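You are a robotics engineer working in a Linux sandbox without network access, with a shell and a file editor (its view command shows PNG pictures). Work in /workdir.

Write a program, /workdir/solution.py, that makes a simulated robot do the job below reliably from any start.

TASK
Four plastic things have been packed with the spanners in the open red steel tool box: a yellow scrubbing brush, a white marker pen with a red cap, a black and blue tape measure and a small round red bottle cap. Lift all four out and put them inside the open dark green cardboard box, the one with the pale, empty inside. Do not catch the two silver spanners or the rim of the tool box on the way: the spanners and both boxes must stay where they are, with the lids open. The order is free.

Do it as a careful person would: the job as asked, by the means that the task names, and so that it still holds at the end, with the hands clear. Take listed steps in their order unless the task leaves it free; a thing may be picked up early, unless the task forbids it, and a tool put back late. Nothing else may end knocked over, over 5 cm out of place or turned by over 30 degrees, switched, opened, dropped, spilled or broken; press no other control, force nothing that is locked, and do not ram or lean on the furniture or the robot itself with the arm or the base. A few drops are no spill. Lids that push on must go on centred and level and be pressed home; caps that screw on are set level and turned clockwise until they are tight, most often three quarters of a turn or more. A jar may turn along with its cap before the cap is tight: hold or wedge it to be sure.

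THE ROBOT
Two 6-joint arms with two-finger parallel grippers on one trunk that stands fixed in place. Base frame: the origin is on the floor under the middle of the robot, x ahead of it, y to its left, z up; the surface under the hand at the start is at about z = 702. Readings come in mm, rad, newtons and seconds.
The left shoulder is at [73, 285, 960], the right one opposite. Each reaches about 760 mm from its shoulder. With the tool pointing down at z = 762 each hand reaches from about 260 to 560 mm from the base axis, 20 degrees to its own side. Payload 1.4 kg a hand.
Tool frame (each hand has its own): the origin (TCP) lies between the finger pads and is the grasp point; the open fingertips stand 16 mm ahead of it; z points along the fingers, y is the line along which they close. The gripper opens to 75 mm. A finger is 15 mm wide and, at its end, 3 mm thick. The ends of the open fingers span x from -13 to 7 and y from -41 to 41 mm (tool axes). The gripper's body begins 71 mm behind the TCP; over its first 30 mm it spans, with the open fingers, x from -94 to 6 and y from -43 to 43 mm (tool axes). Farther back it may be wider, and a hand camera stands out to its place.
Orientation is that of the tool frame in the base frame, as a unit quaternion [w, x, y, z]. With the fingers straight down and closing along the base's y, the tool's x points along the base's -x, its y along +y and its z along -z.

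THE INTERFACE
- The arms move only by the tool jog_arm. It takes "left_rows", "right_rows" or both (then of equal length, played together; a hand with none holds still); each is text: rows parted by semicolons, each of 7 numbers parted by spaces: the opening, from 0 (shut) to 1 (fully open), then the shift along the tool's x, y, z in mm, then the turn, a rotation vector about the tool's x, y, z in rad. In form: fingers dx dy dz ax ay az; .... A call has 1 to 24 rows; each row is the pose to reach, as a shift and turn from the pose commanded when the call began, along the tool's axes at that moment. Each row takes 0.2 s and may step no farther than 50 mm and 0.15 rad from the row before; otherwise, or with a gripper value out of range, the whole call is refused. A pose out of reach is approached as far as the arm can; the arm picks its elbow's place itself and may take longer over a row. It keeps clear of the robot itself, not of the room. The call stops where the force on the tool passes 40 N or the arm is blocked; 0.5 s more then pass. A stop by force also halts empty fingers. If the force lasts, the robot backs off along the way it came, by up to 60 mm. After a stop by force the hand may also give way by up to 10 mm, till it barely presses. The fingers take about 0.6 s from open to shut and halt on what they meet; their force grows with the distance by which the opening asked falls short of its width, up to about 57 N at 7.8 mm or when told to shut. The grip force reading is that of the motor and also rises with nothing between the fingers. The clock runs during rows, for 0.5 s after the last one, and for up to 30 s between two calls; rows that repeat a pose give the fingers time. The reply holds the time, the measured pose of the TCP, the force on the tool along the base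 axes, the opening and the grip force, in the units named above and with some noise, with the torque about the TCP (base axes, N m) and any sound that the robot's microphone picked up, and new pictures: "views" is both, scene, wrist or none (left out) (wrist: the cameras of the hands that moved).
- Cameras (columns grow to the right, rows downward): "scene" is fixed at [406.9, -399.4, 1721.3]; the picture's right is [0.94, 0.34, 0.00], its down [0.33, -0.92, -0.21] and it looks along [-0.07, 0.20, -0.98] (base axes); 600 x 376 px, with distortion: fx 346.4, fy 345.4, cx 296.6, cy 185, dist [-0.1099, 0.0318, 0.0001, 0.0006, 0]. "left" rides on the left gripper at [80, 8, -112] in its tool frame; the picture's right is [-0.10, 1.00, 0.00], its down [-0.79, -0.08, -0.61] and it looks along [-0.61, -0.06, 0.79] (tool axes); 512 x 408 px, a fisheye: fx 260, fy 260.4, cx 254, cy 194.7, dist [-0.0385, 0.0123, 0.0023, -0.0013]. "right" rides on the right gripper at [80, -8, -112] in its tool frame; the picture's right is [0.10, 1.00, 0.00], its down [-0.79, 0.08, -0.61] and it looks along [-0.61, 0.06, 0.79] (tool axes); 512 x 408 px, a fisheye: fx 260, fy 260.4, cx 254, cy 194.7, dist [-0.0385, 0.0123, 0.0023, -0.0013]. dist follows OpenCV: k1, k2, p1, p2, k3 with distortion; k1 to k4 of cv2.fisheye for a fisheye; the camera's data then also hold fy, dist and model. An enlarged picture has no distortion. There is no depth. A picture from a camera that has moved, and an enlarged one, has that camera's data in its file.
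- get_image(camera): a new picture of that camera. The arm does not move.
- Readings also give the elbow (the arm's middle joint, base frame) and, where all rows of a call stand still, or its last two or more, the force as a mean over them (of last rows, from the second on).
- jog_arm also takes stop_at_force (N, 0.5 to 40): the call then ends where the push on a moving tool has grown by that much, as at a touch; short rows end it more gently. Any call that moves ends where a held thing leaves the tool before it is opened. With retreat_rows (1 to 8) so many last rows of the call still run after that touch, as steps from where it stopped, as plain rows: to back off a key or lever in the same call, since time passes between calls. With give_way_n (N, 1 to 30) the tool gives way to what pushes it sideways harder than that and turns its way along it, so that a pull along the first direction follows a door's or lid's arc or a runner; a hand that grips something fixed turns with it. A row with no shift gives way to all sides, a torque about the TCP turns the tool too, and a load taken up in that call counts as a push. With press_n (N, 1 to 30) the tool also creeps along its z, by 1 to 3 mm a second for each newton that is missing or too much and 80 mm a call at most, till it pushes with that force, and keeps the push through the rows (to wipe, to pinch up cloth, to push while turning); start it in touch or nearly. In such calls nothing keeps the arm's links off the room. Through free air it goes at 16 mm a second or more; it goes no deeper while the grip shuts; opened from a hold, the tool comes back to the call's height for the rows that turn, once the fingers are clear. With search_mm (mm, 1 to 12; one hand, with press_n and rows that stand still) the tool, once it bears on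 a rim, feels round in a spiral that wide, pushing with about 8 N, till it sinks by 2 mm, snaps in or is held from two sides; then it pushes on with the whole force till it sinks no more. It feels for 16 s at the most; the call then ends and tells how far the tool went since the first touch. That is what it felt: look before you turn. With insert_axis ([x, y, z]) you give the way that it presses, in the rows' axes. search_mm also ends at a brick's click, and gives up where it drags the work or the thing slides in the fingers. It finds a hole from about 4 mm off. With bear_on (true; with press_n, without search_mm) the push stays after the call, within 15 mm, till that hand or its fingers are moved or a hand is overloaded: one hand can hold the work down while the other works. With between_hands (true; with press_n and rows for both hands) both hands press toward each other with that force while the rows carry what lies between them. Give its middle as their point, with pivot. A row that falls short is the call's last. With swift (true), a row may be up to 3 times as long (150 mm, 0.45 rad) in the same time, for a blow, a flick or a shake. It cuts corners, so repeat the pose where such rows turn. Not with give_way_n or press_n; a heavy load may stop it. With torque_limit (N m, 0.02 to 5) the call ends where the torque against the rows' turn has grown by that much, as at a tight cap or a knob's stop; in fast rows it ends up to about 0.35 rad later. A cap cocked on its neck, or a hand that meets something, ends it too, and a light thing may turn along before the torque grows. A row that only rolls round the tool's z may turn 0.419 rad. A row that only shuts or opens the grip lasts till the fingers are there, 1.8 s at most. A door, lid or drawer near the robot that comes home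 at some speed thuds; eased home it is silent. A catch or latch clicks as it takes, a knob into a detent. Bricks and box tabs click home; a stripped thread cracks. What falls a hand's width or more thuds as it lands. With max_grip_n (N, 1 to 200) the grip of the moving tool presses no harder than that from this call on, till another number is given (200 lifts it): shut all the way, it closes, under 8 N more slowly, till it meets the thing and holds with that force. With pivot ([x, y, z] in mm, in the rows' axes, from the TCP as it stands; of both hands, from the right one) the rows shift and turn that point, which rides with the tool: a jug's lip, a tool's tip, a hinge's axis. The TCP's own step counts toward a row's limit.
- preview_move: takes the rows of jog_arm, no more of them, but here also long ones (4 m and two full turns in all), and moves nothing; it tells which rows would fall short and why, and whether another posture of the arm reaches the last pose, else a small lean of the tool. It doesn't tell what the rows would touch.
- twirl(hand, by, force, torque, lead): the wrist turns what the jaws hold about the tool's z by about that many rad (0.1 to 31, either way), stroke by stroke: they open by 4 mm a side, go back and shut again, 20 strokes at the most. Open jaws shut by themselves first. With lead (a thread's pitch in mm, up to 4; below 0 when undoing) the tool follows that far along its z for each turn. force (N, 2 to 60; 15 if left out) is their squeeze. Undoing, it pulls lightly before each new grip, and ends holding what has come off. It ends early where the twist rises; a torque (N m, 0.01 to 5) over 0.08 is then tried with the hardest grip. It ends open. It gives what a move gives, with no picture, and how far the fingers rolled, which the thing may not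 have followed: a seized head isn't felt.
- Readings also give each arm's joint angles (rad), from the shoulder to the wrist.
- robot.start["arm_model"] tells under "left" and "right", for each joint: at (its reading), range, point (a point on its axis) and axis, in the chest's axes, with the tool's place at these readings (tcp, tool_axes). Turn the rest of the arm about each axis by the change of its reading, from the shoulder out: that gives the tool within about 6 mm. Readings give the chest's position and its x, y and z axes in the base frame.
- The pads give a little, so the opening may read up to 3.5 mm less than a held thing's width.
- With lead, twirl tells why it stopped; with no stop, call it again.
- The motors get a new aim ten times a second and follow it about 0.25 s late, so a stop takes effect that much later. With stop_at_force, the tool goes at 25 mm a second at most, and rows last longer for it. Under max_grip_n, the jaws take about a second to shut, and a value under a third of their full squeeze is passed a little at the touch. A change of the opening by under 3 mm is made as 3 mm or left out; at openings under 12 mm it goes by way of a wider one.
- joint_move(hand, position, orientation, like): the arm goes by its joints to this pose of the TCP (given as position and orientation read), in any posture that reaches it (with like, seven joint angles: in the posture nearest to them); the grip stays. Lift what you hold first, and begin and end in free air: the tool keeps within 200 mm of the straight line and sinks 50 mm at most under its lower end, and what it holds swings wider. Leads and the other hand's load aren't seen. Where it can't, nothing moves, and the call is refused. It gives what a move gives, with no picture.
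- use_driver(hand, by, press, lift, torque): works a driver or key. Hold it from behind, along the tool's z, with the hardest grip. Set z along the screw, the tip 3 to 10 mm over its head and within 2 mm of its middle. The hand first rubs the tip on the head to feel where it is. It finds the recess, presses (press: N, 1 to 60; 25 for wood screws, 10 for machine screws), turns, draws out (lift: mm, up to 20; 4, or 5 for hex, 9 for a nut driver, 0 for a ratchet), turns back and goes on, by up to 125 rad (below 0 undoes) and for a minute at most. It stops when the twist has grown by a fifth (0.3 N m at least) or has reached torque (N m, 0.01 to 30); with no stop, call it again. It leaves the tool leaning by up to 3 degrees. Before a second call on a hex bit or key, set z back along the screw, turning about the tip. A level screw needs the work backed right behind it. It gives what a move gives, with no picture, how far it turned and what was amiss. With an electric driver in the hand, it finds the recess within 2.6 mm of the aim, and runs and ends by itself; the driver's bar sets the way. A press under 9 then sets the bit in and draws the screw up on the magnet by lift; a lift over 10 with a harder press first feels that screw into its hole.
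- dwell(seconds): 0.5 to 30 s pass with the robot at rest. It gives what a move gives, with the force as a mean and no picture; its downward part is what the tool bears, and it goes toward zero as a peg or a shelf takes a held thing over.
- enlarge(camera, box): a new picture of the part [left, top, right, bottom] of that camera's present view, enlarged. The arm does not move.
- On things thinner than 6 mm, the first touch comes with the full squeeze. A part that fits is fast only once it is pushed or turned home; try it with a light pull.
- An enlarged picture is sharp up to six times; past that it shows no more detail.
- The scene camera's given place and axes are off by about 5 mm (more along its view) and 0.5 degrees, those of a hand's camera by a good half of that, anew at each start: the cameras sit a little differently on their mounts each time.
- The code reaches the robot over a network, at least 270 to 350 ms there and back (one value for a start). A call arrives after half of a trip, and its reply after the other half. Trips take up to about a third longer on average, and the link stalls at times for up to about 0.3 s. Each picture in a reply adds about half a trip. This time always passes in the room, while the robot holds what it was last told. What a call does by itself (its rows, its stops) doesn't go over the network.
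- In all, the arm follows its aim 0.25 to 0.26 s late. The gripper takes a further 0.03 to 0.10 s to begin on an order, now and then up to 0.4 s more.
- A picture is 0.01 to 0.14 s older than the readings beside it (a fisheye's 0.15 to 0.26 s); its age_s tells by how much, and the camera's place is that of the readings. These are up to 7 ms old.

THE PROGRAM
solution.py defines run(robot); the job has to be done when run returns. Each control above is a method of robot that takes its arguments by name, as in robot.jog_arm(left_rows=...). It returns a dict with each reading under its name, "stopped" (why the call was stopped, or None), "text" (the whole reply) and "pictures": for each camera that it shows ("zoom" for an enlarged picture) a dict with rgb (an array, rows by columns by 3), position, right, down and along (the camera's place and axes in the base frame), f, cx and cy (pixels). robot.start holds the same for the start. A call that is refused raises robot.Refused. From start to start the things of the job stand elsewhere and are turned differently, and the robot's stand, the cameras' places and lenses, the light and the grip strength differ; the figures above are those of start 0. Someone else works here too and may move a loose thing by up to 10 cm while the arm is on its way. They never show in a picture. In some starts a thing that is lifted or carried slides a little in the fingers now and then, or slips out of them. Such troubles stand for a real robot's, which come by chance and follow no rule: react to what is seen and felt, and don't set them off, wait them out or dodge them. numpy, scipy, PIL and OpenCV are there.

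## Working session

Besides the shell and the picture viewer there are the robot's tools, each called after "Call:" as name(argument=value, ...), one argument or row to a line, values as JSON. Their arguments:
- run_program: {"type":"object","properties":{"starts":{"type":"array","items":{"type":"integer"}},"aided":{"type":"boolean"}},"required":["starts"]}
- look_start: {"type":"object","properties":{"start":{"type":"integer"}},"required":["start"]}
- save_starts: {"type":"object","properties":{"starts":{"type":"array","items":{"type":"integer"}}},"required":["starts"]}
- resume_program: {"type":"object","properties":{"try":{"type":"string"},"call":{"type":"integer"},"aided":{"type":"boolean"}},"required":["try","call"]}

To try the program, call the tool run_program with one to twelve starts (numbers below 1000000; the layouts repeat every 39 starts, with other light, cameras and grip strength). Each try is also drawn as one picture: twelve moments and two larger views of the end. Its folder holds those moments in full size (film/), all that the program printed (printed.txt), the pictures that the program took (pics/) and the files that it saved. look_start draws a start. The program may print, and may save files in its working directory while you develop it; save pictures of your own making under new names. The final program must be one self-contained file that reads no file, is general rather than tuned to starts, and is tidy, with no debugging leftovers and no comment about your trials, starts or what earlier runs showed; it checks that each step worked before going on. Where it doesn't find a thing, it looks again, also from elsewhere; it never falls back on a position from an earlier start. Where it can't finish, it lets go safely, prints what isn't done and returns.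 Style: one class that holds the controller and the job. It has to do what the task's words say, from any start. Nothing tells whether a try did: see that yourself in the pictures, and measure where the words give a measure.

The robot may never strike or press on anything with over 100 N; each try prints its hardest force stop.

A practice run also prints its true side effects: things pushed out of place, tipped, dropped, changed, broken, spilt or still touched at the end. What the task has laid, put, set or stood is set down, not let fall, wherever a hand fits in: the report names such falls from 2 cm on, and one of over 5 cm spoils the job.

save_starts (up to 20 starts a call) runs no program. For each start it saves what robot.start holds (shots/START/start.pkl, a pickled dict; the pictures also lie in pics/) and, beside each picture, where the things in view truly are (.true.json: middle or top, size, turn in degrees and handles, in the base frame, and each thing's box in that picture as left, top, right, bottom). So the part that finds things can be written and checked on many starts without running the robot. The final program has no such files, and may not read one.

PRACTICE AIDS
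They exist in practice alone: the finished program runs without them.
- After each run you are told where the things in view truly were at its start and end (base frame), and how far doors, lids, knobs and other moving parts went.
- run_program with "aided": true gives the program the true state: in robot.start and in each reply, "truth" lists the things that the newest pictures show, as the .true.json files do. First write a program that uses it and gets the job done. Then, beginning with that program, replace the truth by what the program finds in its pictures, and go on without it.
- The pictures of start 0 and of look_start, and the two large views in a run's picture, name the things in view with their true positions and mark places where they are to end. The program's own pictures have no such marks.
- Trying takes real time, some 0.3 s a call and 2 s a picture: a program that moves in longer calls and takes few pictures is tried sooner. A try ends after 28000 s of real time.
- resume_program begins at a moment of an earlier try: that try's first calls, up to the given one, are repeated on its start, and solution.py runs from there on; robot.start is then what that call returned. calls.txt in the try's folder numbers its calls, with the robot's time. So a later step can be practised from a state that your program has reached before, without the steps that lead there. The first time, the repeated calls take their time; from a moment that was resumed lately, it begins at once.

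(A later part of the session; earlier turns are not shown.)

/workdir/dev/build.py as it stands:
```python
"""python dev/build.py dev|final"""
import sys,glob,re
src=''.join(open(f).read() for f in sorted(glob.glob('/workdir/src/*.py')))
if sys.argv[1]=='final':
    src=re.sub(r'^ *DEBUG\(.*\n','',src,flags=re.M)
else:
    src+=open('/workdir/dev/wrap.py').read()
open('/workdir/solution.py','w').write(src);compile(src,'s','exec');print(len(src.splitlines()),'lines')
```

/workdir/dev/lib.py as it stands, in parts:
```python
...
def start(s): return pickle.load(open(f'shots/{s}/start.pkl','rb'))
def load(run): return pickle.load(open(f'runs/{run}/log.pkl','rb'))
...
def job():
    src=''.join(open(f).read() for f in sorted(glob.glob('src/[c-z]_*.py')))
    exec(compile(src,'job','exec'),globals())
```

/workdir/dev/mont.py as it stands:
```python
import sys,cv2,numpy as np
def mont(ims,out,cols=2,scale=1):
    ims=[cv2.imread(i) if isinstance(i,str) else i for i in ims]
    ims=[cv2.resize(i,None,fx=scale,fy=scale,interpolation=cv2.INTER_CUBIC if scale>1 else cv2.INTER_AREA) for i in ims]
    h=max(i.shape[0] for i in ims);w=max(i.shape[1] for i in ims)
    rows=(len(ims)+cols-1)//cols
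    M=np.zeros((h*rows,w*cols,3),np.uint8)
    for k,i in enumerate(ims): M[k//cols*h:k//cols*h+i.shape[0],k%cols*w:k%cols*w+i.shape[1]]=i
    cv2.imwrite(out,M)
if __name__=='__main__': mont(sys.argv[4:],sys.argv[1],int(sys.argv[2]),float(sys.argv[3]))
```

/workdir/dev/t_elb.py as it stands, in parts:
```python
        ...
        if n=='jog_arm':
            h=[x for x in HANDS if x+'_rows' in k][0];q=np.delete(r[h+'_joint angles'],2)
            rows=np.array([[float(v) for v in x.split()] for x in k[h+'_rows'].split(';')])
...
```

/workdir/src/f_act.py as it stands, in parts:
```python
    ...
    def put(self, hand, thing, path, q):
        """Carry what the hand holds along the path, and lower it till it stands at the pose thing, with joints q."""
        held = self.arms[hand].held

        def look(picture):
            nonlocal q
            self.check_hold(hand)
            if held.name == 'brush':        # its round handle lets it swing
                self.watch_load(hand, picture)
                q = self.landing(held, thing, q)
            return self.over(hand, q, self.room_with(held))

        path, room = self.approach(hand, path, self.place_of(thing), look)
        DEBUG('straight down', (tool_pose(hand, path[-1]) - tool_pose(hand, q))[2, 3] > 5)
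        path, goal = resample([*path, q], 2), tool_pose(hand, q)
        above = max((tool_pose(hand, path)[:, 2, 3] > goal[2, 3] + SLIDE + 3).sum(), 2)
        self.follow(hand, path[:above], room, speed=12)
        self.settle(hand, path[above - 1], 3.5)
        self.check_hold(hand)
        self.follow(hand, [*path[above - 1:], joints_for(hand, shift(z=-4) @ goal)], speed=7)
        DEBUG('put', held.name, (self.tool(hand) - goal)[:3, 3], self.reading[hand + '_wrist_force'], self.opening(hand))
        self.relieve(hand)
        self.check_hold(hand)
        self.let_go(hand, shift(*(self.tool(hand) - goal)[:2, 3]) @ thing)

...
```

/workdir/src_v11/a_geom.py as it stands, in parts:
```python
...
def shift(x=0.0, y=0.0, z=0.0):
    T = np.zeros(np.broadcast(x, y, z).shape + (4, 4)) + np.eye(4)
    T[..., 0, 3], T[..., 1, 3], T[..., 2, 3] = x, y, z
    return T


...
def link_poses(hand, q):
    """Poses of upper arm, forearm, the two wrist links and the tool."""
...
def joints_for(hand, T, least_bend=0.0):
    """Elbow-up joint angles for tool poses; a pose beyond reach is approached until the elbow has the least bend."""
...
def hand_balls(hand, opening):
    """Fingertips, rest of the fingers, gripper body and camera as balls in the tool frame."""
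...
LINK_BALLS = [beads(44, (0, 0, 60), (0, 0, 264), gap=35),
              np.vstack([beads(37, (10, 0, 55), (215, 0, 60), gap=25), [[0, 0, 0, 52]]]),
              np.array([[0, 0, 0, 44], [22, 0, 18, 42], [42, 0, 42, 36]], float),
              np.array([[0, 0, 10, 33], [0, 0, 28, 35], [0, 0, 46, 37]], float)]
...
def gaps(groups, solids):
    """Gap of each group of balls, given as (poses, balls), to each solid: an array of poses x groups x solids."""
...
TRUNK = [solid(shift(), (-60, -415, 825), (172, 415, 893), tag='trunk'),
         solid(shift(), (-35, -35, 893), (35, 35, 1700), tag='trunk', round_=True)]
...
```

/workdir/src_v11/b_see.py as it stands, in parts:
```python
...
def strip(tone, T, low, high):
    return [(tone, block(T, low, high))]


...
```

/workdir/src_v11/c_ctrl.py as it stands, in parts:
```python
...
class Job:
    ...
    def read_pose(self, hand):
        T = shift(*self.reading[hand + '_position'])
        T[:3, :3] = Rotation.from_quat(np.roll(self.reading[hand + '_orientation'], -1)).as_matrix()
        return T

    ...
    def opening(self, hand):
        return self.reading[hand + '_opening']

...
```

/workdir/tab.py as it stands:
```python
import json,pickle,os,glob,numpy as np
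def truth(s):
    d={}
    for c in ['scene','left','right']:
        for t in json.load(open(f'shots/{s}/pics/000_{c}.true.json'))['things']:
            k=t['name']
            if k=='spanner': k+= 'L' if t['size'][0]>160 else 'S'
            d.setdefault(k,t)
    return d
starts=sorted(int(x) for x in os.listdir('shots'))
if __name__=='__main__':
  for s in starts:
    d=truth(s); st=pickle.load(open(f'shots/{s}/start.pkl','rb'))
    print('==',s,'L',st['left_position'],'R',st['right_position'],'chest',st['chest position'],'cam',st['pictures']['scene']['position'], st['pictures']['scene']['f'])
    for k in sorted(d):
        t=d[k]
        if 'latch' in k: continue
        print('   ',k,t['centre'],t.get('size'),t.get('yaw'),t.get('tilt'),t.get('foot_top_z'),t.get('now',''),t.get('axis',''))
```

```bash
cat /tmp/shift_all.txt; ls /tmp/bash_jobs.1000/f672710c41db
```

```text
0 | mark r16 3+2 | tape r32 1+9 | bott r40 4+6 | brus r26 2+10 r11 [9,7]  58s
1 | mark r16 4+9 r26 | tape r32 1+3 | bott r40 4+6 r10 | brus r26 1+8 r11 [9,9]  68s
2 | mark r16 4+3 | tape r32 2+7 | bott r40 6+8 | brus r26 5+10 r33 [8,6]  54s
3 | mark r16 4+7 r26 | tape r32 1+4 | bott r40 4+7 r20 | brus r26 1+8 [9,8]  65s
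4 | mark r16 3+2 | tape r32 1+8 | bott r40 4+7 | brus r26 3+11 r11 [9,7]  69s
5 | mark r16 5+6 r19 | tape r32 1+4 | bott r40 4+7 r20 | brus r26 4+8 r22 [9,7]  74s
6 | mark r16 3+1 | tape r32 1+6 | bott r40 4+10 r10 | brus r26 3+10 r22 [7,6]  67s
7 | mark r16 4+6 r19 | tape r32 1+3 | bott r40 4+5 r10 | brus r26 6+14 r22 [8,6]  70s
8 | mark r16 11+4 | tape r32 4+8 | bott r40 4+7 | brus l26 5+10 r45 [7,6]  64s
10 | mark r16 3+2 | tape r32 1+7 | bott r40 4+8 r20 | brus r26 1+9 r11 [8,5]  75s
11 | mark r16 7+7 r26 | tape r32 1+5 | bott r40 4+6 r10 | brus r26 11+12 r45 [7,5]  68s
12 | mark r16 4+8 r26 | tape r32 1+5 | bott r40 4+8 r20 | brus r26 2+10 r11 [9,6]  72s
13 | mark r16 3+6 r26 | tape r32 1+5 | bott r40 4+7 r20 | brus r26 1+9 r11 [8,6]  83s
14 | mark r16 3+6 r26 | tape r32 1+5 | bott r40 4+8 r20 | brus r26 5+10 r11 [9,6]  74s
15 | mark r16 3+2 | tape r32 1+7 | bott r40 4+7 | brus r26 2+11 r22 [9,5]  60s
17 | mark r16 3+2 | tape r32 1+7 | bott r40 4+7 | brus r26 2+11 r11 [9,6]  66s
18 | mark r16 10+2 | tape r68 13+4 | drag bott l 5>8 | bott r40 4+10 r20 | brus r26 5+8 r22 [10,8]  101s
19 | mark r16 5+9 r20 | tape r32 1+3 | bott r40 4+7 r10 | brus r26 2+8 r22 [11,8]  76s
20 | mark l16 6+8 r20 | tape l32 2+4 | bott r40 11+7 r10 | brus l26 3+13 r32 [9,7]  72s
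21 | mark r16 3+2 | tape r32 1+8 | bott r40 4+7 | brus r26 1+10 r11 [10,6]  96s
22 | mark r16 3+6 | tape r32 1+9 | bott r40 4+7 | brus r26 2+10 [8,4]  87s
23 | mark r16 3+3 | tape r32 1+9 | bott r40 4+7 | brus r26 1+11 [6,4]  79s
24 | mark r16 5+8 r20 | tape r32 1+5 | bott r40 4+7 r20 | brus r26 4+9 r33 [8,9]  77s
25 | mark r16 13+9 r12 | tape r32 5+2 | bott r40 8+6 r10 | brus l26 8+4 r45 RELAY | brus r26 5+15 r32 [10,5]  64s
26 | mark r16 9+6 | tape r68 13+5 | drag bott r 3>7 | bott r40 2+8 r20 | brus r26 1+8 r11 [9,8]  96s
27 | mark r16 4+8 r20 | tape r32 1+4 | bott r40 4+6 r10 | brus r26 3+12 r32 [10,8]  72s
28 | mark r16 6+4 | tape r68 14+4 | drag bott l 4>8 | bott r40 6+11 r10 | brus r26 4+9 r22 [8,7]  104s
29 | mark r16 7+5 r25 | tape r32 1+5 | bott r40 6+18 | brus r26 4+13 r45 [7,5]  63s
30 | mark r16 4+7 r20 | tape r32 1+4 | bott r40 4+9 | brus r26 3+12 r33 [9,6]  93s
31 | mark r16 4+8 r26 | tape r32 1+4 | bott r40 4+7 r20 | brus r26 2+8 r22 [10,9]  85s
32 | mark r16 9+6 r19 | tape r32 14+4 | drag bott l 2>6 | bott r40 2+7 r20 | brus l26 3+10 r22 [9,7]  100s
pid
stderr
stdout
waiter
```

```bash
cd /workdir && tail -7 /tmp/shift_all.txt; grep -c "LEFT\|RISE\|REPACK" /tmp/shift_all.txt; python dev/build.py final && python dev/unused.py && awk 'length>120' solution.py | wc -l && cp solution.py dev/final_3.py && rm -rf src_v12 && cp -r src src_v12 && md5sum solution.py; python dev/build.py dev; python -c "print([39*k+l for k,l in zip(range(300,306),[33,36,33,36,16,28])])"
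```

```text
33 | mark l16 6+9 r26 | drag tape l 1>8 | tape l32 7+4 | drag bott l 3>12 | bott l40 4+10 r10 | brus l26 7+15 r32 [8,8]  123s
34 | mark l16 4+6 r19 | tape l32 1+4 | bott l40 6+9 r20 | brus l26 4+12 r32 [9,8]  70s
35 | mark r16 4+7 r26 | tape r32 1+4 | bott r40 4+7 r20 | brus r26 1+7 r11 [10,7]  85s
36 | mark l16 11+9 r38 | tape l32 2+1 RELAY | tape r32 3+3 | bott l40 11+13 r20 | brus l26 13+12 r11 [9,8]  89s
37 | mark r16 7+7 r26 | tape r32 1+4 | bott r40 5+9 r20 | brus r26 3+9 r22 [10,6]  85s
38 | mark r16 11+2 | tape r68 14+8 | drag bott l 2>8 | bott r40 3+6 r10 | brus l26 3+11 r22 [8,6]  97s
55 | mark r16 16+2 r12 | tape r68 14+5 | drag bott l 4>6 | bott r40 4+8 r10 | brus r26 6+12 r32 [10,6]  92s
0
1973 lines
method __init__
top run
fields []
undefined []
0
30a64a87809a0f1586699ac8b9f79890  solution.py
2023 lines
[11733, 11775, 11811, 11853, 11872, 11923]
```

Call:
run_program(
  starts=[11733,11775,11811,11853,11872,11923],
)

```text
start 11733: the program ran to its end; ended at 482 s after 109 calls; force stops 0; side effects: none; picture: runs/037_start11733/film.png
truly, at the start (base frame, mm): scrubbing brush middle [660.0, 137.0, 747.0], turned -90.0 degrees; green brake pad box middle [464.0, -118.0, 737.0], turned -10.0 degrees; marker pen middle [540.0, 134.0, 714.0], turned -90.0 degrees; tape measure middle [430.0, 174.0, 738.0], turned -90.0 degrees; lid middle [430.0, 84.0, 716.0], turned -90.0 degrees; spanner middle [605.0, 171.0, 709.0], turned -90.0 degrees; spanner middle [490.0, 144.0, 708.0], turned -90.0 degrees; tool box lid middle [550.0, 320.0, 896.0], turned to 100.0 degrees (shut 0.0, open 100.0); left tool box latch middle [410.0, 25.0, 764.0], turned to 0.0 degrees (shut 0.0, open 60.0); green brake pad box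 lid middle [495.0, 40.0, 840.0], turned to 150.0 degrees (shut 0.0, open 150.0); red tool box middle [550.0, 154.0, 740.0], turned 0.0 degrees; right tool box latch middle [690.0, 25.0, 764.0], turned to 0.0 degrees (shut 0.0, open 60.0)
truly, at the end (base frame, mm): scrubbing brush middle [474.0, -87.0, 747.0], turned -18.0 degrees; green brake pad box middle [467.0, -123.0, 737.0], turned -11.0 degrees; marker pen middle [440.0, -178.0, 714.0], turned -14.0 degrees; tape measure middle [412.0, -132.0, 738.0], turned 159.0 degrees; lid middle [490.0, -151.0, 716.0], turned -6.0 degrees; spanner middle [605.0, 171.0, 709.0], turned -90.0 degrees; spanner middle [490.0, 144.0, 708.0], turned -90.0 degrees
truly, parts that move: tool box lid turns from 0 (shut) to 100 (open) degrees: 100 at the start, 100 to 100 on the way, 100 at the end; left tool box latch turns from 0 (shut) to 60 (open) degrees: 0 at the start, 0 to 0 on the way, 0 at the end; green brake pad box lid turns from 0 (shut) to 150 (open) degrees: 150 at the start, 149.9 to 150 on the way, 150 at the end; right tool box latch turns from 0 (shut) to 60 (open) degrees: 0 at the start, 0 to 0 on the way, 0 at the end
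All four things are in the green box.

start 11775: the program ran to its end; ended at 354 s after 85 calls; force stops 0; side effects: none; picture: runs/037_start11775/film.png
truly, at the start (base frame, mm): scrubbing brush middle [610.0, 100.0, 747.0], turned -90.0 degrees; green brake pad box middle [446.0, -177.0, 737.0], turned 5.0 degrees; marker pen middle [490.0, 97.0, 714.0], turned -90.0 degrees; tape measure middle [379.0, 137.0, 738.0], turned -90.0 degrees; lid middle [380.0, 47.0, 716.0], turned -90.0 degrees; spanner middle [555.0, 134.0, 709.0], turned -90.0 degrees; spanner middle [440.0, 107.0, 708.0], turned -90.0 degrees; tool box lid middle [500.0, 283.0, 896.0], turned to 100.0 degrees (shut 0.0, open 100.0); green brake pad box lid middle [434.0, -16.0, 840.0], turned to 150.0 degrees (shut 0.0, open 150.0); left tool box latch middle [360.0, -12.0, 764.0], turned to 0.0 degrees (shut 0.0, open 60.0); red tool box middle [500.0, 117.0, 740.0], turned 0.0 degrees; right tool box latch middle [640.0, -12.0, 764.0], turned to 0.0 degrees (shut 0.0, open 60.0); spark plugs carton middle [665.0, 325.0, 729.0], turned -99.0 degrees
truly, at the end (base frame, mm): scrubbing brush middle [429.0, -154.0, 747.0], turned -163.0 degrees; green brake pad box middle [446.0, -176.0, 737.0], turned 5.0 degrees; marker pen middle [434.0, -203.0, 714.0], turned 7.0 degrees; tape measure middle [418.0, -231.0, 738.0], turned 6.0 degrees; lid middle [526.0, -196.0, 716.0], turned 4.0 degrees; spanner middle [555.0, 134.0, 709.0], turned -90.0 degrees; spanner middle [440.0, 107.0, 708.0], turned -90.0 degrees
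truly, parts that move: tool box lid turns from 0 (shut) to 100 (open) degrees: 100 at the start, 100 to 100 on the way, 100 at the end; green brake pad box lid turns from 0 (shut) to 150 (open) degrees: 150 at the start, 150 to 150 on the way, 150 at the end; left tool box latch turns from 0 (shut) to 60 (open) degrees: 0 at the start, 0 to 0 on the way, 0 at the end; right tool box latch turns from 0 (shut) to 60 (open) degrees: 0 at the start, 0 to 0 on the way, 0 at the end
All four things are in the green box.

start 11811: the program ran to its end; ended at 481 s after 106 calls; force stops 0; side effects: none; picture: runs/037_start11811/film.png
truly, at the start (base frame, mm): scrubbing brush middle [660.0, 137.0, 747.0], turned -90.0 degrees; green brake pad box middle [464.0, -118.0, 737.0], turned -10.0 degrees; marker pen middle [540.0, 134.0, 714.0], turned -90.0 degrees; tape measure middle [430.0, 174.0, 738.0], turned -90.0 degrees; lid middle [430.0, 84.0, 716.0], turned -90.0 degrees; spanner middle [605.0, 171.0, 709.0], turned -90.0 degrees; spanner middle [490.0, 144.0, 708.0], turned -90.0 degrees; tool box lid middle [550.0, 320.0, 896.0], turned to 100.0 degrees (shut 0.0, open 100.0); left tool box latch middle [410.0, 25.0, 764.0], turned to 0.0 degrees (shut 0.0, open 60.0); green brake pad box lid middle [495.0, 40.0, 840.0], turned to 150.0 degrees (shut 0.0, open 150.0); red tool box middle [550.0, 154.0, 740.0], turned 0.0 degrees
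truly, at the end (base frame, mm): scrubbing brush middle [471.0, -90.0, 747.0], turned -17.0 degrees; green brake pad box middle [464.0, -118.0, 737.0], turned -10.0 degrees; marker pen middle [432.0, -169.0, 713.0], turned -14.0 degrees; tape measure middle [405.0, -123.0, 738.0], turned 157.0 degrees; lid middle [467.0, -147.0, 716.0], turned -47.0 degrees; spanner middle [605.0, 171.0, 709.0], turned -90.0 degrees; spanner middle [490.0, 144.0, 708.0], turned -90.0 degrees
truly, parts that move: tool box lid turns from 0 (shut) to 100 (open) degrees: 100 at the start, 100 to 100 on the way, 100 at the end; left tool box latch turns from 0 (shut) to 60 (open) degrees: 0 at the start, 0 to 0 on the way, 0 at the end; green brake pad box lid turns from 0 (shut) to 150 (open) degrees: 150 at the start, 150 to 150 on the way, 150 at the end; right tool box latch turns from 0 (shut) to 60 (open) degrees: 0 at the start, 0 to 0 on the way, 0 at the end
All four things are in the green box.

start 11853: the program ran to its end; ended at 530 s after 117 calls; force stops 0; side effects: none; picture: runs/037_start11853/film.png
truly, at the start (base frame, mm): scrubbing brush middle [610.0, 100.0, 747.0], turned -90.0 degrees; green brake pad box middle [446.0, -177.0, 737.0], turned 5.0 degrees; marker pen middle [490.0, 97.0, 714.0], turned -90.0 degrees; tape measure middle [380.0, 137.0, 738.0], turned -90.0 degrees; lid middle [380.0, 47.0, 716.0], turned -90.0 degrees; spanner middle [555.0, 134.0, 709.0], turned -90.0 degrees; spanner middle [440.0, 107.0, 708.0], turned -90.0 degrees; green brake pad box lid middle [434.0, -16.0, 840.0], turned to 150.0 degrees (shut 0.0, open 150.0); left tool box latch middle [360.0, -12.0, 764.0], turned to 0.0 degrees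 (shut 0.0, open 60.0); tool box lid middle [501.0, 283.0, 896.0], turned to 100.0 degrees (shut 0.0, open 100.0); red tool box middle [500.0, 117.0, 740.0], turned 0.0 degrees; right tool box latch middle [640.0, -12.0, 764.0], turned to 0.0 degrees (shut 0.0, open 60.0); fuel bottle cap middle [700.0, -250.0, 886.0], turned -90.0 degrees
truly, at the end (base frame, mm): scrubbing brush middle [428.0, -210.0, 747.0], turned -130.0 degrees; green brake pad box middle [453.0, -202.0, 737.0], turned 5.0 degrees; marker pen middle [487.0, -193.0, 714.0], turned -123.0 degrees; tape measure middle [515.0, -221.0, 738.0], turned -124.0 degrees; lid middle [369.0, -171.0, 716.0], turned 162.0 degrees; spanner middle [555.0, 134.0, 709.0], turned -90.0 degrees; spanner middle [440.0, 107.0, 708.0], turned -90.0 degrees
truly, parts that move: green brake pad box lid turns from 0 (shut) to 150 (open) degrees: 150 at the start, 150 to 150 on the way, 150 at the end; left tool box latch turns from 0 (shut) to 60 (open) degrees: 0 at the start, 0 to 0 on the way, 0 at the end; tool box lid turns from 0 (shut) to 100 (open) degrees: 100 at the start, 100 to 100 on the way, 100 at the end; right tool box latch turns from 0 (shut) to 60 (open) degrees: 0 at the start, 0 to 0 on the way, 0 at the end; parts scale tare button slides from 0 (shut) to 2 (open) mm: -0 at the start, -0 to -0 on the way, -0 at the end
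Trouble: the left arm is 38 mm off its path
All four things are in the green box.

start 11872: the program ran to its end; ended at 613 s after 131 calls; force stops 0; side effects: none; picture: runs/037_start11872/film.png
truly, at the start (base frame, mm): scrubbing brush middle [671.0, 3.0, 747.0], turned -90.0 degrees; green brake pad box middle [401.0, -233.0, 737.0], turned -2.0 degrees; marker pen middle [551.0, 0.0, 714.0], turned -90.0 degrees; tape measure middle [440.0, 40.0, 738.0], turned -90.0 degrees; lid middle [441.0, -50.0, 716.0], turned -90.0 degrees; spanner middle [616.0, 37.0, 709.0], turned -90.0 degrees; spanner middle [501.0, 10.0, 708.0], turned -90.0 degrees; green brake pad box lid middle [409.0, -72.0, 840.0], turned to 150.0 degrees (shut 0.0, open 150.0); tool box lid middle [561.0, 186.0, 896.0], turned to 100.0 degrees (shut 0.0, open 100.0); fuel bottle cap middle [650.0, -300.0, 886.0], turned -90.0 degrees; red tool box middle [561.0, 20.0, 740.0], turned 0.0 degrees; fuel bottle middle [650.0, -300.0, 797.0], turned -90.0 degrees; spark plugs carton middle [615.0, 275.0, 729.0], turned -99.0 degrees; right tool box latch middle [701.0, -109.0, 764.0], turned to 0.0 degrees (shut 0.0, open 60.0)
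truly, at the end (base frame, mm): scrubbing brush middle [418.0, -196.0, 747.0], turned -175.0 degrees; green brake pad box middle [402.0, -231.0, 737.0], turned -2.0 degrees; marker pen middle [372.0, -246.0, 713.0], turned 178.0 degrees; tape measure middle [377.0, -278.0, 738.0], turned -2.0 degrees; lid middle [464.0, -256.0, 716.0], turned -105.0 degrees; spanner middle [616.0, 37.0, 709.0], turned -90.0 degrees; spanner middle [501.0, 10.0, 708.0], turned -90.0 degrees
truly, parts that move: green brake pad box lid turns from 0 (shut) to 150 (open) degrees: 150 at the start, 150 to 150 on the way, 150 at the end; tool box lid turns from 0 (shut) to 100 (open) degrees: 100 at the start, 100 to 100 on the way, 100 at the end; right tool box latch turns from 0 (shut) to 60 (open) degrees: 0 at the start, 0 to 0 on the way, 0 at the end; left tool box latch turns from 0 (shut) to 60 (open) degrees: 0 at the start, 0 to 0 on the way, 0 at the end; parts scale tare button slides from 0 (shut) to 2 (open) mm: -0 at the start, -0 to -0 on the way, -0 at the end
Trouble: there is no clear path for the right arm
All four things are in the green box.

start 11923: the program ran to its end; ended at 706 s after 149 calls; force stops 0; side effects: none; picture: runs/037_start11923/film.png
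truly, at the start (base frame, mm): scrubbing brush middle [592.0, 3.0, 747.0], turned -90.0 degrees; green brake pad box middle [294.0, -215.0, 737.0], turned -12.0 degrees; marker pen middle [472.0, 0.0, 714.0], turned -90.0 degrees; tape measure middle [361.0, 40.0, 738.0], turned -90.0 degrees; lid middle [362.0, -50.0, 716.0], turned -90.0 degrees; spanner middle [537.0, 37.0, 709.0], turned -90.0 degrees; spanner middle [422.0, 10.0, 708.0], turned -90.0 degrees; tool box lid middle [482.0, 186.0, 896.0], turned to 100.0 degrees (shut 0.0, open 100.0); green brake pad box lid middle [330.0, -58.0, 840.0], turned to 150.0 degrees (shut 0.0, open 150.0); fuel bottle cap middle [600.0, -300.0, 886.0], turned -90.0 degrees; red tool box middle [482.0, 20.0, 740.0], turned 0.0 degrees; fuel bottle middle [600.0, -300.0, 797.0], turned -90.0 degrees; right tool box latch middle [622.0, -109.0, 764.0], turned to 0.0 degrees (shut 0.0, open 60.0); funnel middle [620.0, -440.0, 752.0], turned -90.0 degrees
truly, at the end (base frame, mm): scrubbing brush middle [614.0, 29.0, 731.0], turned -90.0 degrees; green brake pad box middle [288.0, -228.0, 737.0], turned -14.0 degrees; marker pen middle [277.0, -236.0, 714.0], turned 162.0 degrees; tape measure middle [478.0, 87.0, 721.0], turned -43.0 degrees; lid middle [248.0, -271.0, 725.0], turned 73.0 degrees; spanner middle [537.0, 37.0, 709.0], turned -90.0 degrees; spanner middle [419.0, 8.0, 708.0], turned -86.0 degrees; left tool box latch middle [342.0, -109.0, 764.0], turned to 0.0 degrees (shut 0.0, open 60.0); green brake pad box lid middle [328.0, -72.0, 840.0], turned to 150.0 degrees (shut 0.0, open 150.0); fuel bottle cap middle [600.0, -300.0, 886.0], turned -90.0 degrees; fuel bottle middle [600.0, -300.0, 797.0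], turned -90.0 degrees; red tool box middle [482.0, 20.0, 740.0], turned 0.0 degrees; right tool box latch middle [622.0, -109.0, 764.0], turned to 0.0 degrees (shut 0.0, open 60.0); funnel middle [620.0, -440.0, 752.0], turned -90.0 degrees; hose clips carton middle [565.0, -605.0, 737.0], turned -76.0 degrees
truly, parts that move: tool box lid turns from 0 (shut) to 100 (open) degrees: 100 at the start, 100 to 100 on the way, 100 at the end; green brake pad box lid turns from 0 (shut) to 150 (open) degrees: 150 at the start, 150 to 150 on the way, 150 at the end; right tool box latch turns from 0 (shut) to 60 (open) degrees: 0 at the start, 0 to 0 on the way, 0 at the end; crimper anvil slides from 0 (shut) to 11 (open) mm: -0 at the start, -0 to -0 on the way, -0 at the end; left tool box latch turns from 0 (shut) to 60 (open) degrees: 0 at the start, 0 to 0 on the way, 0 at the end; parts scale tare button slides from 0 (shut) to 2 (open) mm: -0 at the start, -0 to -0 on the way, -0 at the end
Trouble: the right hand did not get hold of the tape measure
Trouble: the left arm is 32 mm off its path
Trouble: the right arm was stopped: stopped in row 14 (right hand): the held thing left the tool; the commanded pose is now the measured one
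Trouble: the left hand does not get to the tape measure
Trouble: the right arm was stopped: stopped in row 6 (right hand): the held thing left the tool; the commanded pose is now the measured one
Trouble: the right arm is 57 mm off its path
Trouble: the right arm is 373 mm off its path
Trouble: row 3 steps farther than a row can; nothing moved
Trouble: row 3 steps farther than a row can; nothing moved
Trouble: row 3 steps farther than a row can; nothing moved
Trouble: row 3 steps farther than a row can; nothing moved
Not in the green box: tape measure, brush
```

```bash
cd /workdir && grep -v "register\|recheck\|^\[.*\] $\|pack \|map " runs/037_start11923/debug.txt | cut -c1-210 | head -120
```

```text
[6 28s] bottle [ 605.3 -294.8] 6954.85
[6 28s] found brush steel [589.2  10.  705. ] -89.73 1.0
[6 28s] found tape measure steel [356.6  42.6 705. ] -95.33 1.0
[6 28s] found marker pen steel [469.2   6.9 714.2] -89.14 1.0
[6 28s] found long spanner steel [531.7  44.4 705. ] -91.2 1.0
[6 28s] found short spanner steel [417.5  17.4 705. ] -89.6 1.0
[7 28s] fingers [ 2.  -0.3 -3.7] 0.89
[9 62s] found bottle cap steel [357.7 -45.3 716. ] 8.25 1.0
[9 62s] move marker pen right 6.23 9.26 width 16.5 to [ 282.5 -221.5  714.2]
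[10 62s] fingers [-2.5  0.1 -4.1] 0.95
[19 135s] grip marker pen 16.0 [-0.5  0.7 -0.7]
[21 142s] box [ 4.7 -5.4 -2.1] 0.96
[22 145s] box [-1.6  0.4 -1. ] 0.97
[22 145s] straight down True
[24 150s] put marker pen [ 1.5 -0.1 -0.1] [-0.8, -1.2, 8.2] 16.0
[31 162s] move tape measure right 13.35 22.58 width 68 to [ 324.  -267.2  705. ]
[40 229s] grip tape measure 0.0 [ 0.3 -0.4  1.6]
[43 243s] PRINT Trouble: the right hand did not get hold of the tape measure
[46 243s] found tape measure steel [316.9  66.7 705. ] -67.16 1.0
[46 243s] drag tape measure left 3.65 18.68 [ 30.6 -25.7] [9.1 9.1]
[58 309s] found tape measure steel [338.3  43.5 705. ] 118.55 1.0
[58 309s] drag tape measure left 5.22 9.78 [ 6.9 39.4] [15.1  7.6]
[64 350s] PRINT Trouble: the left arm is 32 mm off its path
[69 359s] found tape measure steel [343.5  52.1 705. ] -63.86 1.0
[69 359s] move tape measure right 13.08 40.33 width 32 to [ 372.  -204.3  705. ]
[76 406s] grip tape measure 32.0 [1.2 1.  0.3]
[77 410s] PRINT Trouble: the right arm was stopped: stopped in row 14 (right hand): the held thing left the tool; the commanded pose is now the measured one
[82 419s] found tape measure steel [447.5  66.9 720. ] -40.38 0.0
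[82 419s] move tape measure left 18.74 21.94 width 68 to [377.9  58.  720. ]
[90 470s] PRINT Trouble: the left hand does not get to the tape measure
[95 486s] drag bottle cap left 5.04 7.11 [15.6 88.6] [45.4 22.7]
[109 550s] found bottle cap steel [370.1  33.3 716. ] 6.62 1.0
[109 550s] move bottle cap right 3.2 9.8 width 40 to [ 253.2 -250.   716. ]
[115 593s] grip bottle cap 21.4 [ 0.7 -1.9 -0.7]
[116 599s] box [-3.  -1.7 -0.3] 0.94
[117 602s] box [-1.7 -0.3 -1.2] 0.96
[117 602s] straight down True
[119 606s] put bottle cap [-0.6  0.7 -0.1] [-1.2, -0.4, 12.1] 21.4
[127 619s] found bottle cap card [ 247.2 -269.7  716. ] -0.67 1.0
[127 619s] move brush right 4.77 12.36 width 26 to [ 300.9 -196.3  705. ]
[134 651s] grip brush 25.6 [-0.5 -1.4  0.3]
[135 653s] PRINT Trouble: the right arm was stopped: stopped in row 6 (right hand): the held thing left the tool; the commanded pose is now the measured one
[140 661s] found brush steel [569.6  36.1 738.9] -89.05 -0.17
[140 661s] found bottle cap card [ 246.5 -269.6  716. ] -0.34 1.0
[140 661s] move marker pen right 11.46 33.57 width 16.5 to [ 211.5 -208.2  714.2]
[142 694s] box [-6.5 -4.4  2. ] 0.97
[143 697s] box [ 0.1  0.3 -0.7] 0.91
[144 699s] PRINT Trouble: the right arm is 57 mm off its path
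[145 702s] PRINT Trouble: the right arm is 373 mm off its path
[145 702s] PRINT Trouble: row 3 steps farther than a row can; nothing moved
[145 702s] Traceback (most recent call last):
  File "solution.py", line 2004, in f
    rep = getattr(s.r, n)(**k); s.log.append((n, k, rep, state)); return rep
    return self._answer()
           ~~~~~~~~~~~~^^
Refused: row 3 steps farther than a row can; nothing moved

[145 702s] PRINT Trouble: row 3 steps farther than a row can; nothing moved
[145 702s] Traceback (most recent call last):
  File "solution.py", line 2004, in f
    rep = getattr(s.r, n)(**k); s.log.append((n, k, rep, state)); return rep
    return self._answer()
           ~~~~~~~~~~~~^^
Refused: row 3 steps farther than a row can; nothing moved

[145 702s] PRINT Trouble: row 3 steps farther than a row can; nothing moved
[145 702s] Traceback (most recent call last):
  File "solution.py", line 2004, in f
    rep = getattr(s.r, n)(**k); s.log.append((n, k, rep, state)); return rep
    return self._answer()
           ~~~~~~~~~~~~^^
Refused: row 3 steps farther than a row can; nothing moved

[145 702s] PRINT Trouble: row 3 steps farther than a row can; nothing moved
[145 702s] Traceback (most recent call last):
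  File "solution.py", line 2004, in f
    rep = getattr(s.r, n)(**k); s.log.append((n, k, rep, state)); return rep
    return self._answer()
           ~~~~~~~~~~~~^^
Refused: row 3 steps farther than a row can; nothing moved

[145 702s] PRINT Not in the green box: tape measure, brush
[145 702s] end real 1224 cpu 372
```

View /workdir/runs/037_start11923/film.png

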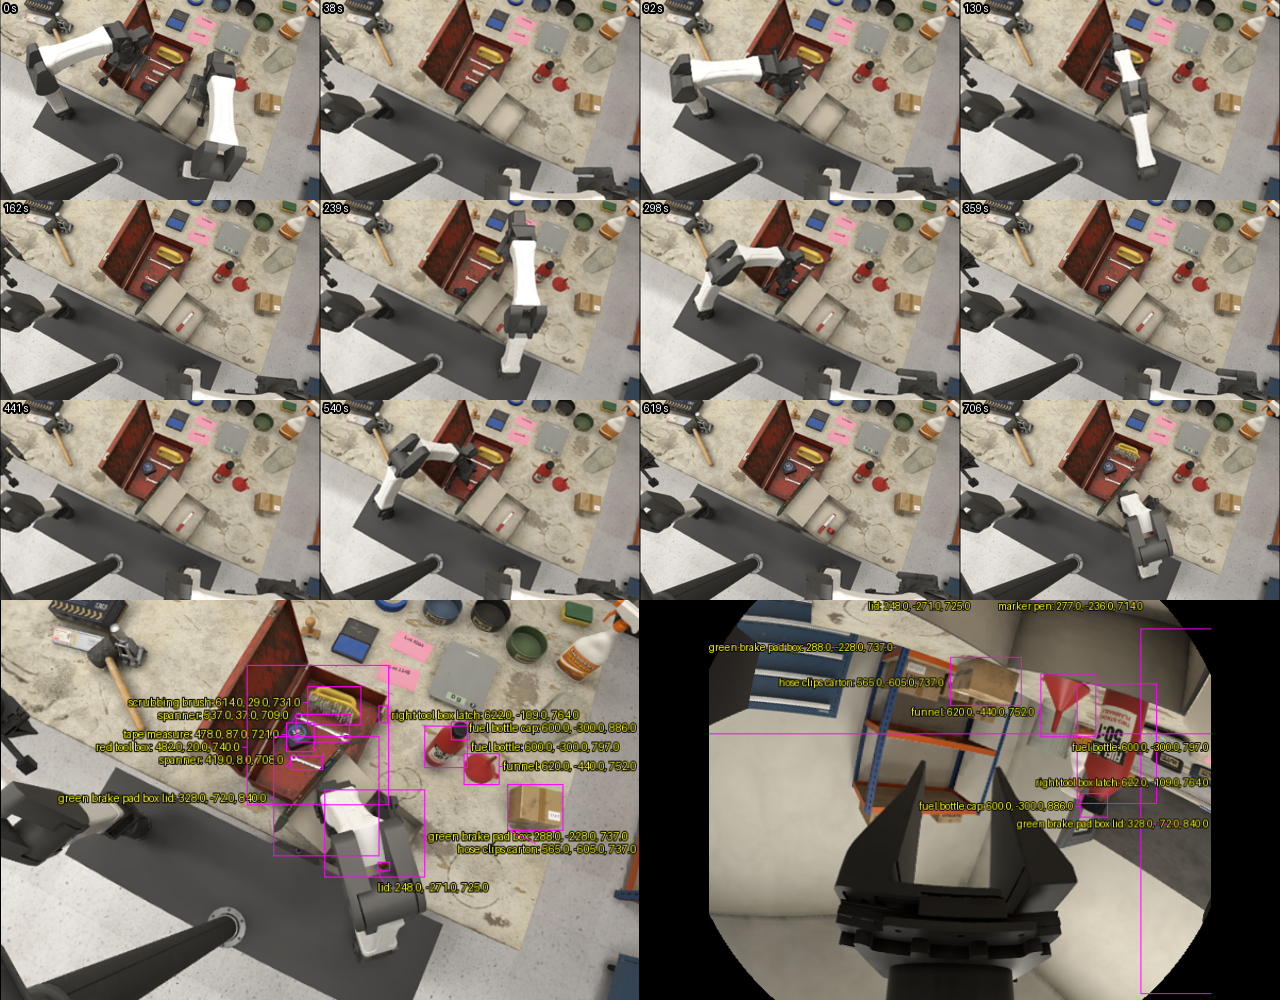

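```bash
cd /workdir && cat > dev/t_flip.py <<'EOF'
from lib import *
import lib; lib.job(); from lib import *
import pickle,__main__
np.set_printoptions(precision=2,suppress=True,linewidth=170)
class U(pickle.Unpickler):
    def find_class(s,m,n):
        return Record if n=='Record' else super().find_class(m,n)
L=U(open(f'runs/{sys.argv[1]}/log.pkl','rb')).load();h=sys.argv[2]
for i in range(int(sys.argv[3]),min(int(sys.argv[4]),len(L))):
    n,k,r,st=L[i]
    T=shift(*r[h+'_position']);T[:3,:3]=Rotation.from_quat(np.roll(r[h+'_orientation'],-1)).as_matrix()
    print(i,n,k.get(h+'_rows','').count(';')+1,'pos',np.array(r[h+'_position']).round(),'z',T[:3,2],'F',r[h+'_wrist_force'],'op',r[h+'_opening'],r['stopped'])
    print('    joints',np.array(r[h+'_joint angles']),'mine',joints_for(h,T),'aim before',st['arms'][h].aim)
    if len(sys.argv)>5: print('   ',r['text'][:400].replace('\n',' | '))
EOF
./py dev/t_flip.py 037_start11923 right 140 147; grep -n "^LIMITS\|^PARKED\|^LEVER\|^STRAIGHT" src/*.py; ./py dev/t_flip.py 037_start11923 right 144 146 t | grep -v "^ *joints"
```

```text
src/a_geom.py:79:LIMITS = np.array([[-2.4, 2.4], [-1.3, 2.0], [0.5, 3.0], [-1.53, 1.53], [0.4, 2.74], [-2.05, 2.05]])
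src/a_geom.py:80:LEVER = np.array([450.0, 450.0, 350.0, 250.0, 200.0, 130.0])    # how far the hand sweeps per rad of each joint
src/a_geom.py:82:STRAIGHT = np.arctan2(60, 245)      # the elbow's angle at full stretch; past it the arm would fold the other way
src/a_geom.py:83:PARKED = np.array([-1.2, -0.35, 1.75, 1.35, np.pi / 2, 0.0])
144 jog_arm 12 pos [ 286. -260.  809.] z [ 0.49 -0.73 -0.49] F [-0.4, -0.8, 0.6] op 40.0 None
    time_s: 698.6 | left_position: [153.6, 500.0, 1069.0] | left_orientation: [0.196, -0.584, 0.783, 0.079] | left_wrist_force: [-0.3, -0.2, 0.3] | left_wrist_torque: [0.01, -0.03, 0.0] | left_opening: 0.0 | left_grip_force: 0.0 | left_joint angles: [-1.208, -0.349, 0.0, 1.763, 1.307, 1.496, 0.089] | left_elbow: [35.1, 233.9, 1208.0] | right_position: [285.6, -260.3, 808.7] | right_orientation: [0.42, 0.323, 0.799, -0.28
145 jog_arm 20 pos [ 311. -260.  861.] z [ 0.43 -0.83 -0.37] F [-0.8, -3.1, 2.5] op 40.0 None
    time_s: 701.6 | left_position: [153.6, 500.0, 1069.0] | left_orientation: [0.196, -0.584, 0.784, 0.079] | left_wrist_force: [-0.8, -0.1, -0.5] | left_wrist_torque: [-0.03, -0.03, 0.0] | left_opening: 0.0 | left_grip_force: 0.0 | left_joint angles: [-1.208, -0.349, 0.0, 1.763, 1.307, 1.496, 0.089] | left_elbow: [35.1, 233.9, 1208.0] | right_position: [311.1, -259.8, 860.6] | right_orientation: [0.465, 0.394, 0.727, -0Traceback (most recent call last):
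  File "/workdir/dev/t_flip.py", line 11, in <module>
    T=shift(*r[h+'_position']);T[:3,:3]=Rotation.from_quat(np.roll(r[h+'_orientation'],-1)).as_matrix()
             ~^^^^^^^^^^^^^^^
KeyError: 'right_position'
```

```bash
cd /workdir && sed -i "s/^    n,k,r,st=L\[i\]/&\n    if h+'_position' not in r: continue/" dev/t_flip.py && ./py dev/t_flip.py 037_start11923 right 141 147; sed -n 76,106p src/a_geom.py; python - <<'EOF'
import pickle
s=pickle.load(open('/workdir/shots/0/start.pkl','rb'))
m=s['arm_model']['right']
print(m if not isinstance(m,dict) else {k:(v if k!='joints' else [j['range'] for j in v]) for k,v in m.items()})
EOF
```

```text
141 jog_arm 1 pos [ 138. -509. 1072.] z [ 0.16 -0.39 -0.91] F [0.7, -0.1, 0.9] op 40.0 None
    joints [-1.24 -0.35  0.    1.75  1.3   1.55  0.06] mine [-1.24 -0.35  1.75  1.3   1.55  0.06] aim before [-1.25 -0.35  1.75  1.31  1.55  0.06]
142 jog_arm 15 pos [ 331. -246.  847.] z [ 0.44 -0.72 -0.54] F [-0.7, -2.6, 2.0] op 40.0 None
    joints [0.63 0.25 0.   2.3  0.72 2.56 1.69] mine [0.63 0.25 2.3  0.73 2.57 1.69] aim before [-1.25 -0.35  1.75  1.31  1.55  0.06]
143 jog_arm 13 pos [ 286. -260.  809.] z [ 0.49 -0.73 -0.49] F [1.0, -1.5, 2.0] op 40.0 None
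    joints [0.73 0.32 0.   2.49 0.58 2.62 1.65] mine [0.73 0.32 2.49 0.58 2.62 1.65] aim before [0.63 0.26 2.3  0.72 2.58 1.69]
144 jog_arm 12 pos [ 286. -260.  809.] z [ 0.49 -0.73 -0.49] F [-0.4, -0.8, 0.6] op 40.0 None
    joints [0.73 0.32 0.   2.49 0.58 2.62 1.65] mine [0.74 0.32 2.49 0.58 2.62 1.65] aim before [0.72 0.35 2.5  0.51 2.55 1.55]
145 jog_arm 20 pos [ 311. -260.  861.] z [ 0.43 -0.83 -0.37] F [-0.8, -3.1, 2.5] op 40.0 None
    joints [0.71 0.37 0.   2.24 1.07 2.7  2.05] mine [0.71 0.37 2.24 1.07 2.7  2.05] aim before [ 0.7   0.33  2.71 -0.05  2.39  1.18]

HANDS = ('right', 'left')
SIDE = {'right': 1, 'left': -1}
LIMITS = np.array([[-2.4, 2.4], [-1.3, 2.0], [0.5, 3.0], [-1.53, 1.53], [0.4, 2.74], [-2.05, 2.05]])
LEVER = np.array([450.0, 450.0, 350.0, 250.0, 200.0, 130.0])    # how far the hand sweeps per rad of each joint
STIFFNESS = np.array([80.0, 80.0, 80.0, 10.0, 10.0, 10.0])      # N m per rad
STRAIGHT = np.arctan2(60, 245)      # the elbow's angle at full stretch; past it the arm would fold the other way
PARKED = np.array([-1.2, -0.35, 1.75, 1.35, np.pi / 2, 0.0])
DOWN = turn(1, np.pi)
FLANGE = turn(1, np.pi / 2) @ shift(44, 0, 166.3)
FULL_OPENING = 75.0


def other_than(hand):
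    return HANDS[hand == 'right']


def link_poses(hand, q):
    """Poses of upper arm, forearm, the two wrist links and the tool."""
    s, q = SIDE[hand], np.moveaxis(np.asarray(q, float), -1, 0)
    upper = shift(60, -300 * s, 960) @ turn(2, s * q[0]) @ shift(20) @ turn(1, q[1])
    fore = upper @ shift(z=264) @ turn(1, q[2] - np.pi / 2)
    wrist = fore @ shift(245, 0, 60) @ turn(1, q[3])
    knuckle = wrist @ shift(74) @ turn(2, s * (np.pi / 2 - q[4]))
    return upper, fore, wrist, knuckle, knuckle @ turn(0, s * q[5]) @ FLANGE


def tool_pose(hand, q):
    return link_poses(hand, q)[-1]


{'at': [0.03752, -0.08133, 0.0, 1.8675, 1.35263, 1.56416, 0.037], 'range': [[-2.58309, 3.01942], [-1.53589, 2.05949], [0.0, 0.0], [0.03491, 3.05433], [-1.53589, 1.53589], [0.03491, 3.10669], [-2.05949, 2.05949]], 'point': [[60.0, -300.0, -40.9], [80.0, -299.2, 0.0], [80.0, -299.2, 0.0], [58.6, -300.0, 263.1], [310.5, -290.6, 269.4], [350.2, -289.1, 195.5], [310.8, -290.4, 160.1]], 'axis': [[0.0, 0.0, 1.0], [-0.0375, 0.9993, 0.0], [0.0, 0.0, 0.0], [-0.0375, 0.9993, 0.0], [-0.0375, 0.9993, 0.0], [-0.9993, -0.0375, -0.0028], [0.0026, 0.0068, -1.0]], 'slides': [False, False, False, False, False, False, False], 'tcp': [267.2, -289.5, 29.0], 'tool_axes': [[-1.0, -0.0006, -0.0026], [-0.0006, 1.0, 0.0068], [0.0026, 0.0068, -1.0]]}
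```

```bash
cd /workdir && cat > dev/t_text.py <<'EOF'
"""all reply lines that are not readings, over the logged runs"""
import pickle,glob,re,collections,sys,types
class U(pickle.Unpickler):
    def find_class(s,m,n):
        return types.SimpleNamespace if n=='Record' else super().find_class(m,n)
c=collections.defaultdict(list)
for f in sorted(sum([glob.glob(f'runs/{p}*/log.pkl') for p in sys.argv[1:]],[])):
    try: L=U(open(f,'rb')).load()
    except Exception as e: print(f,e);continue
    for i,(n,k,r,st) in enumerate(L):
        if n!='jog_arm': continue
        for l in r['text'].split('\n'):
            if not re.match(r'(time_s|left_|right_|chest|picture|sound|truth)',l) and l.strip():
                c[re.sub(r'-?[\d.]+','#',re.sub('right|left','H',l))[:200]].append((f.split('/')[1],i,l))
for k,v in c.items(): print(len(v),v[-1][2][:330],[(a,b) for a,b,_ in v[-6:]])
print(r.keys())
EOF
python dev/t_text.py 037 022 018 016
```

```text
3261 right joints allow a turn about the tool's z of: [0.0, -4.363] [('037_start11923', 137), ('037_start11923', 141), ('037_start11923', 142), ('037_start11923', 143), ('037_start11923', 144), ('037_start11923', 145)]
6 stopped in row 6 (right hand): the held thing left the tool; the commanded pose is now the measured one [('018_start1', 13), ('018_start50', 63), ('022_start3931', 29), ('022_start3931', 213), ('037_start11923', 77), ('037_start11923', 135)]
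2 right hand out of reach, approached as far as the arm can: row 1 (row 1: the arm would meet the robot's body; short by 14.0 mm and 0.087 rad) [('037_start11923', 143), ('037_start11923', 144)]
1 right hand out of reach, approached as far as the arm can: row 4 (row 4: joint 6 at its end (1 is at the shoulder); short by 5.0 mm and 0.017 rad) [('037_start11923', 145)]
dict_keys(['stopped', 'text', 'time_s', 'left_position', 'left_orientation', 'left_wrist_force', 'left_wrist_torque', 'left_opening', 'left_grip_force', 'left_joint angles', 'left_elbow', 'right_position', 'right_orientation', 'right_wrist_force', 'right_wrist_torque', 'right_opening', 'right_grip_force', 'right_joint angles', 'right_elbow', 'right hand out of reach, approached as far as the arm can', "right joints allow a turn about the tool's z of", 'chest position', 'chest axes', 'pictures'])
```

```bash
cd /workdir && grep -n "^TRUNK" -B1 -A4 src/a_geom.py; grep -n "^def arm_solids" -A10 src/a_geom.py; grep -n "^def gaps" -A22 src/a_geom.py;  grep -n "^def solid" -A8 src/a_geom.py; cat > dev/t_body.py <<'EOF'
from lib import *
import lib; lib.job(); from lib import *
import pickle
np.set_printoptions(precision=2,suppress=True,linewidth=170)
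class U(pickle.Unpickler):
    def find_class(s,m,n):
        return Record if n=='Record' else super().find_class(m,n)
L=U(open('runs/037_start11923/log.pkl','rb')).load()
for i in (143,144): print(L[i][2]['right hand out of reach, approached as far as the arm can'])
for q in ([0.63,0.25,2.3,0.73,2.57,1.69],[0.73,0.32,2.49,0.58,2.62,1.65],[0.72,0.35,2.5,0.51,2.55,1.55],[0.7,0.33,2.71,-0.05,2.39,1.18]):
    links=link_poses('right',np.array([q]));groups=list(zip(links,LINK_BALLS))+[(links[-1],b) for b in hand_balls('right',40)]
    print(q,[l[0,:3,3].round() for l in links[1:]]);print(gaps(groups,TRUNK)[0].T.round())
EOF
./py dev/t_body.py
```

```text
249-
250:TRUNK = [solid(shift(), (-60, -415, 825), (172, 415, 893), tag='trunk'),
251-         solid(shift(), (-35, -35, 893), (35, 35, 1700), tag='trunk', round_=True)]
252-
253-
254-def arm_solids(hand, q):
254:def arm_solids(hand, q):
255-    upper, fore, _, _, tool = link_poses(hand, q)
256-    return [solid(upper, (0, 0, 0), (0, 0, 264), 50), solid(fore, (0, 0, 50), (265, 0, 50), 50),
257-            solid(tool, (-85, -50, -250), (0, 50, 0), 20), solid(tool, (0, 0, -122), (90, 0, -122), 25)]
258-
259-
260-def hand_solids(tool, opening):
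261-    """What the hand hides from its own camera."""
262-    solids = [solid(tool, (-94, -66, -200), (7, 66, -58))]
263-    for side, (z0, z1, back, thick) in product((-1, 1), (
264-            (4, 16, -14, 5), (-8, 4, -23, 8), (-20, -8, -34, 12), (-32, -20, -50, 16), (-45, -32, -70, 21),
181:def gaps(groups, solids):
182-    """Gap of each group of balls, given as (poses, balls), to each solid: an array of poses x groups x solids."""
183-    frames = np.array([s.frame for s in solids], np.float32)
184-    half = np.array([s.half for s in solids], np.float32)
185-    pad = np.array([s.pad for s in solids], np.float32)
186-    round_ = np.array([s.round for s in solids])
187-    result = np.full((len(groups[0][0]), len(groups), len(solids)), FAR, np.float32)
188-    for g, (poses, balls) in enumerate(groups):
189-        poses, balls = poses.astype(np.float32), balls.astype(np.float32)
190-        middle = np.append((balls[:, :3].min(0) + balls[:, :3].max(0)) / 2, np.float32(1))
191-        span = (np.linalg.norm(balls[:, :3] - middle[:3], axis=1) + balls[:, 3]).max()
192-        rough = ((poses @ middle) @ frames[:, :3].reshape(-1, 4).T).reshape(len(poses), -1, 3)
193-        rough = np.maximum(np.abs(rough) - half, 0)
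194-        near = np.argwhere(np.einsum('psi,psi->ps', rough, rough) < (span + pad + FAR) ** 2)
195-        columns = np.vstack([balls[:, :3].T, np.ones(len(balls), np.float32)])
196-        for p, s in (near[i:i + 1500].T for i in range(0, len(near), 1500)):
197-            d = np.abs((frames[s, :3] @ poses[p]).reshape(-1, 4) @ columns).reshape(len(p), 3, -1)
198-            discs = round_[s]
199-            if discs.any():
200-                d[discs, 0], d[discs, 1] = np.hypot(d[discs, 0], d[discs, 1]), 0
201-            d -= half[s][:, :, None]
202-            inside = np.minimum(d.max(1), 0)
203-            np.maximum(d, 0, out=d)
175:def solid(T, low, high, pad=0.0, tag='', round_=False):
176-    """A block (or upright cylinder) that spans low to high in the frame T, thickened by pad."""
177-    low, high = np.array(low, float), np.array(high, float)
178-    return Record(frame=inverse(T @ shift(*(low + high) / 2)), half=(high - low) / 2, pad=pad, tag=tag, round=round_)
179-
180-
181-def gaps(groups, solids):
182-    """Gap of each group of balls, given as (poses, balls), to each solid: an array of poses x groups x solids."""
183-    frames = np.array([s.frame for s in solids], np.float32)
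row 7 (row 7: the arm would meet the robot's body; short by 5.0 mm and 0.017 rad)
row 1 (row 1: the arm would meet the robot's body; short by 14.0 mm and 0.087 rad)
[0.63, 0.25, 2.3, 0.73, 2.57, 1.69] [array([ 129., -250., 1216.]), array([ 280., -140., 1046.]), array([ 271., -146.,  973.]), array([ 330., -247.,  846.])]
[[60. 60. 60. 60. 60. 60. 60. 51.]
 [60. 60. 60. 60. 60. 60. 60. 60.]]
[0.73, 0.32, 2.49, 0.58, 2.62, 1.65] [array([ 137., -231., 1211.]), array([ 238., -140.,  998.]), array([ 225., -152.,  927.]), array([ 287., -261.,  809.])]
[[60. 60. 60. 35. 60. 47. 33. 14.]
 [60. 60. 60. 60. 60. 60. 60. 60.]]
[0.72, 0.35, 2.5, 0.51, 2.55, 1.55] [array([ 143., -227., 1208.]), array([ 239., -143.,  991.]), array([ 227., -153.,  918.]), array([ 280., -258.,  792.])]
[[60. 60. 60. 34. 60. 44. 31. 14.]
 [60. 60. 60. 60. 60. 60. 60. 60.]]
[0.7, 0.33, 2.71, -0.05, 2.39, 1.18] [array([ 141., -232., 1210.]), array([ 205., -178.,  972.]), array([ 214., -170.,  899.]), array([ 278., -239.,  755.])]
[[60. 60. 36. 17. 60. 48. 12. 13.]
 [60. 60. 60. 60. 60. 60. 60. 60.]]
```

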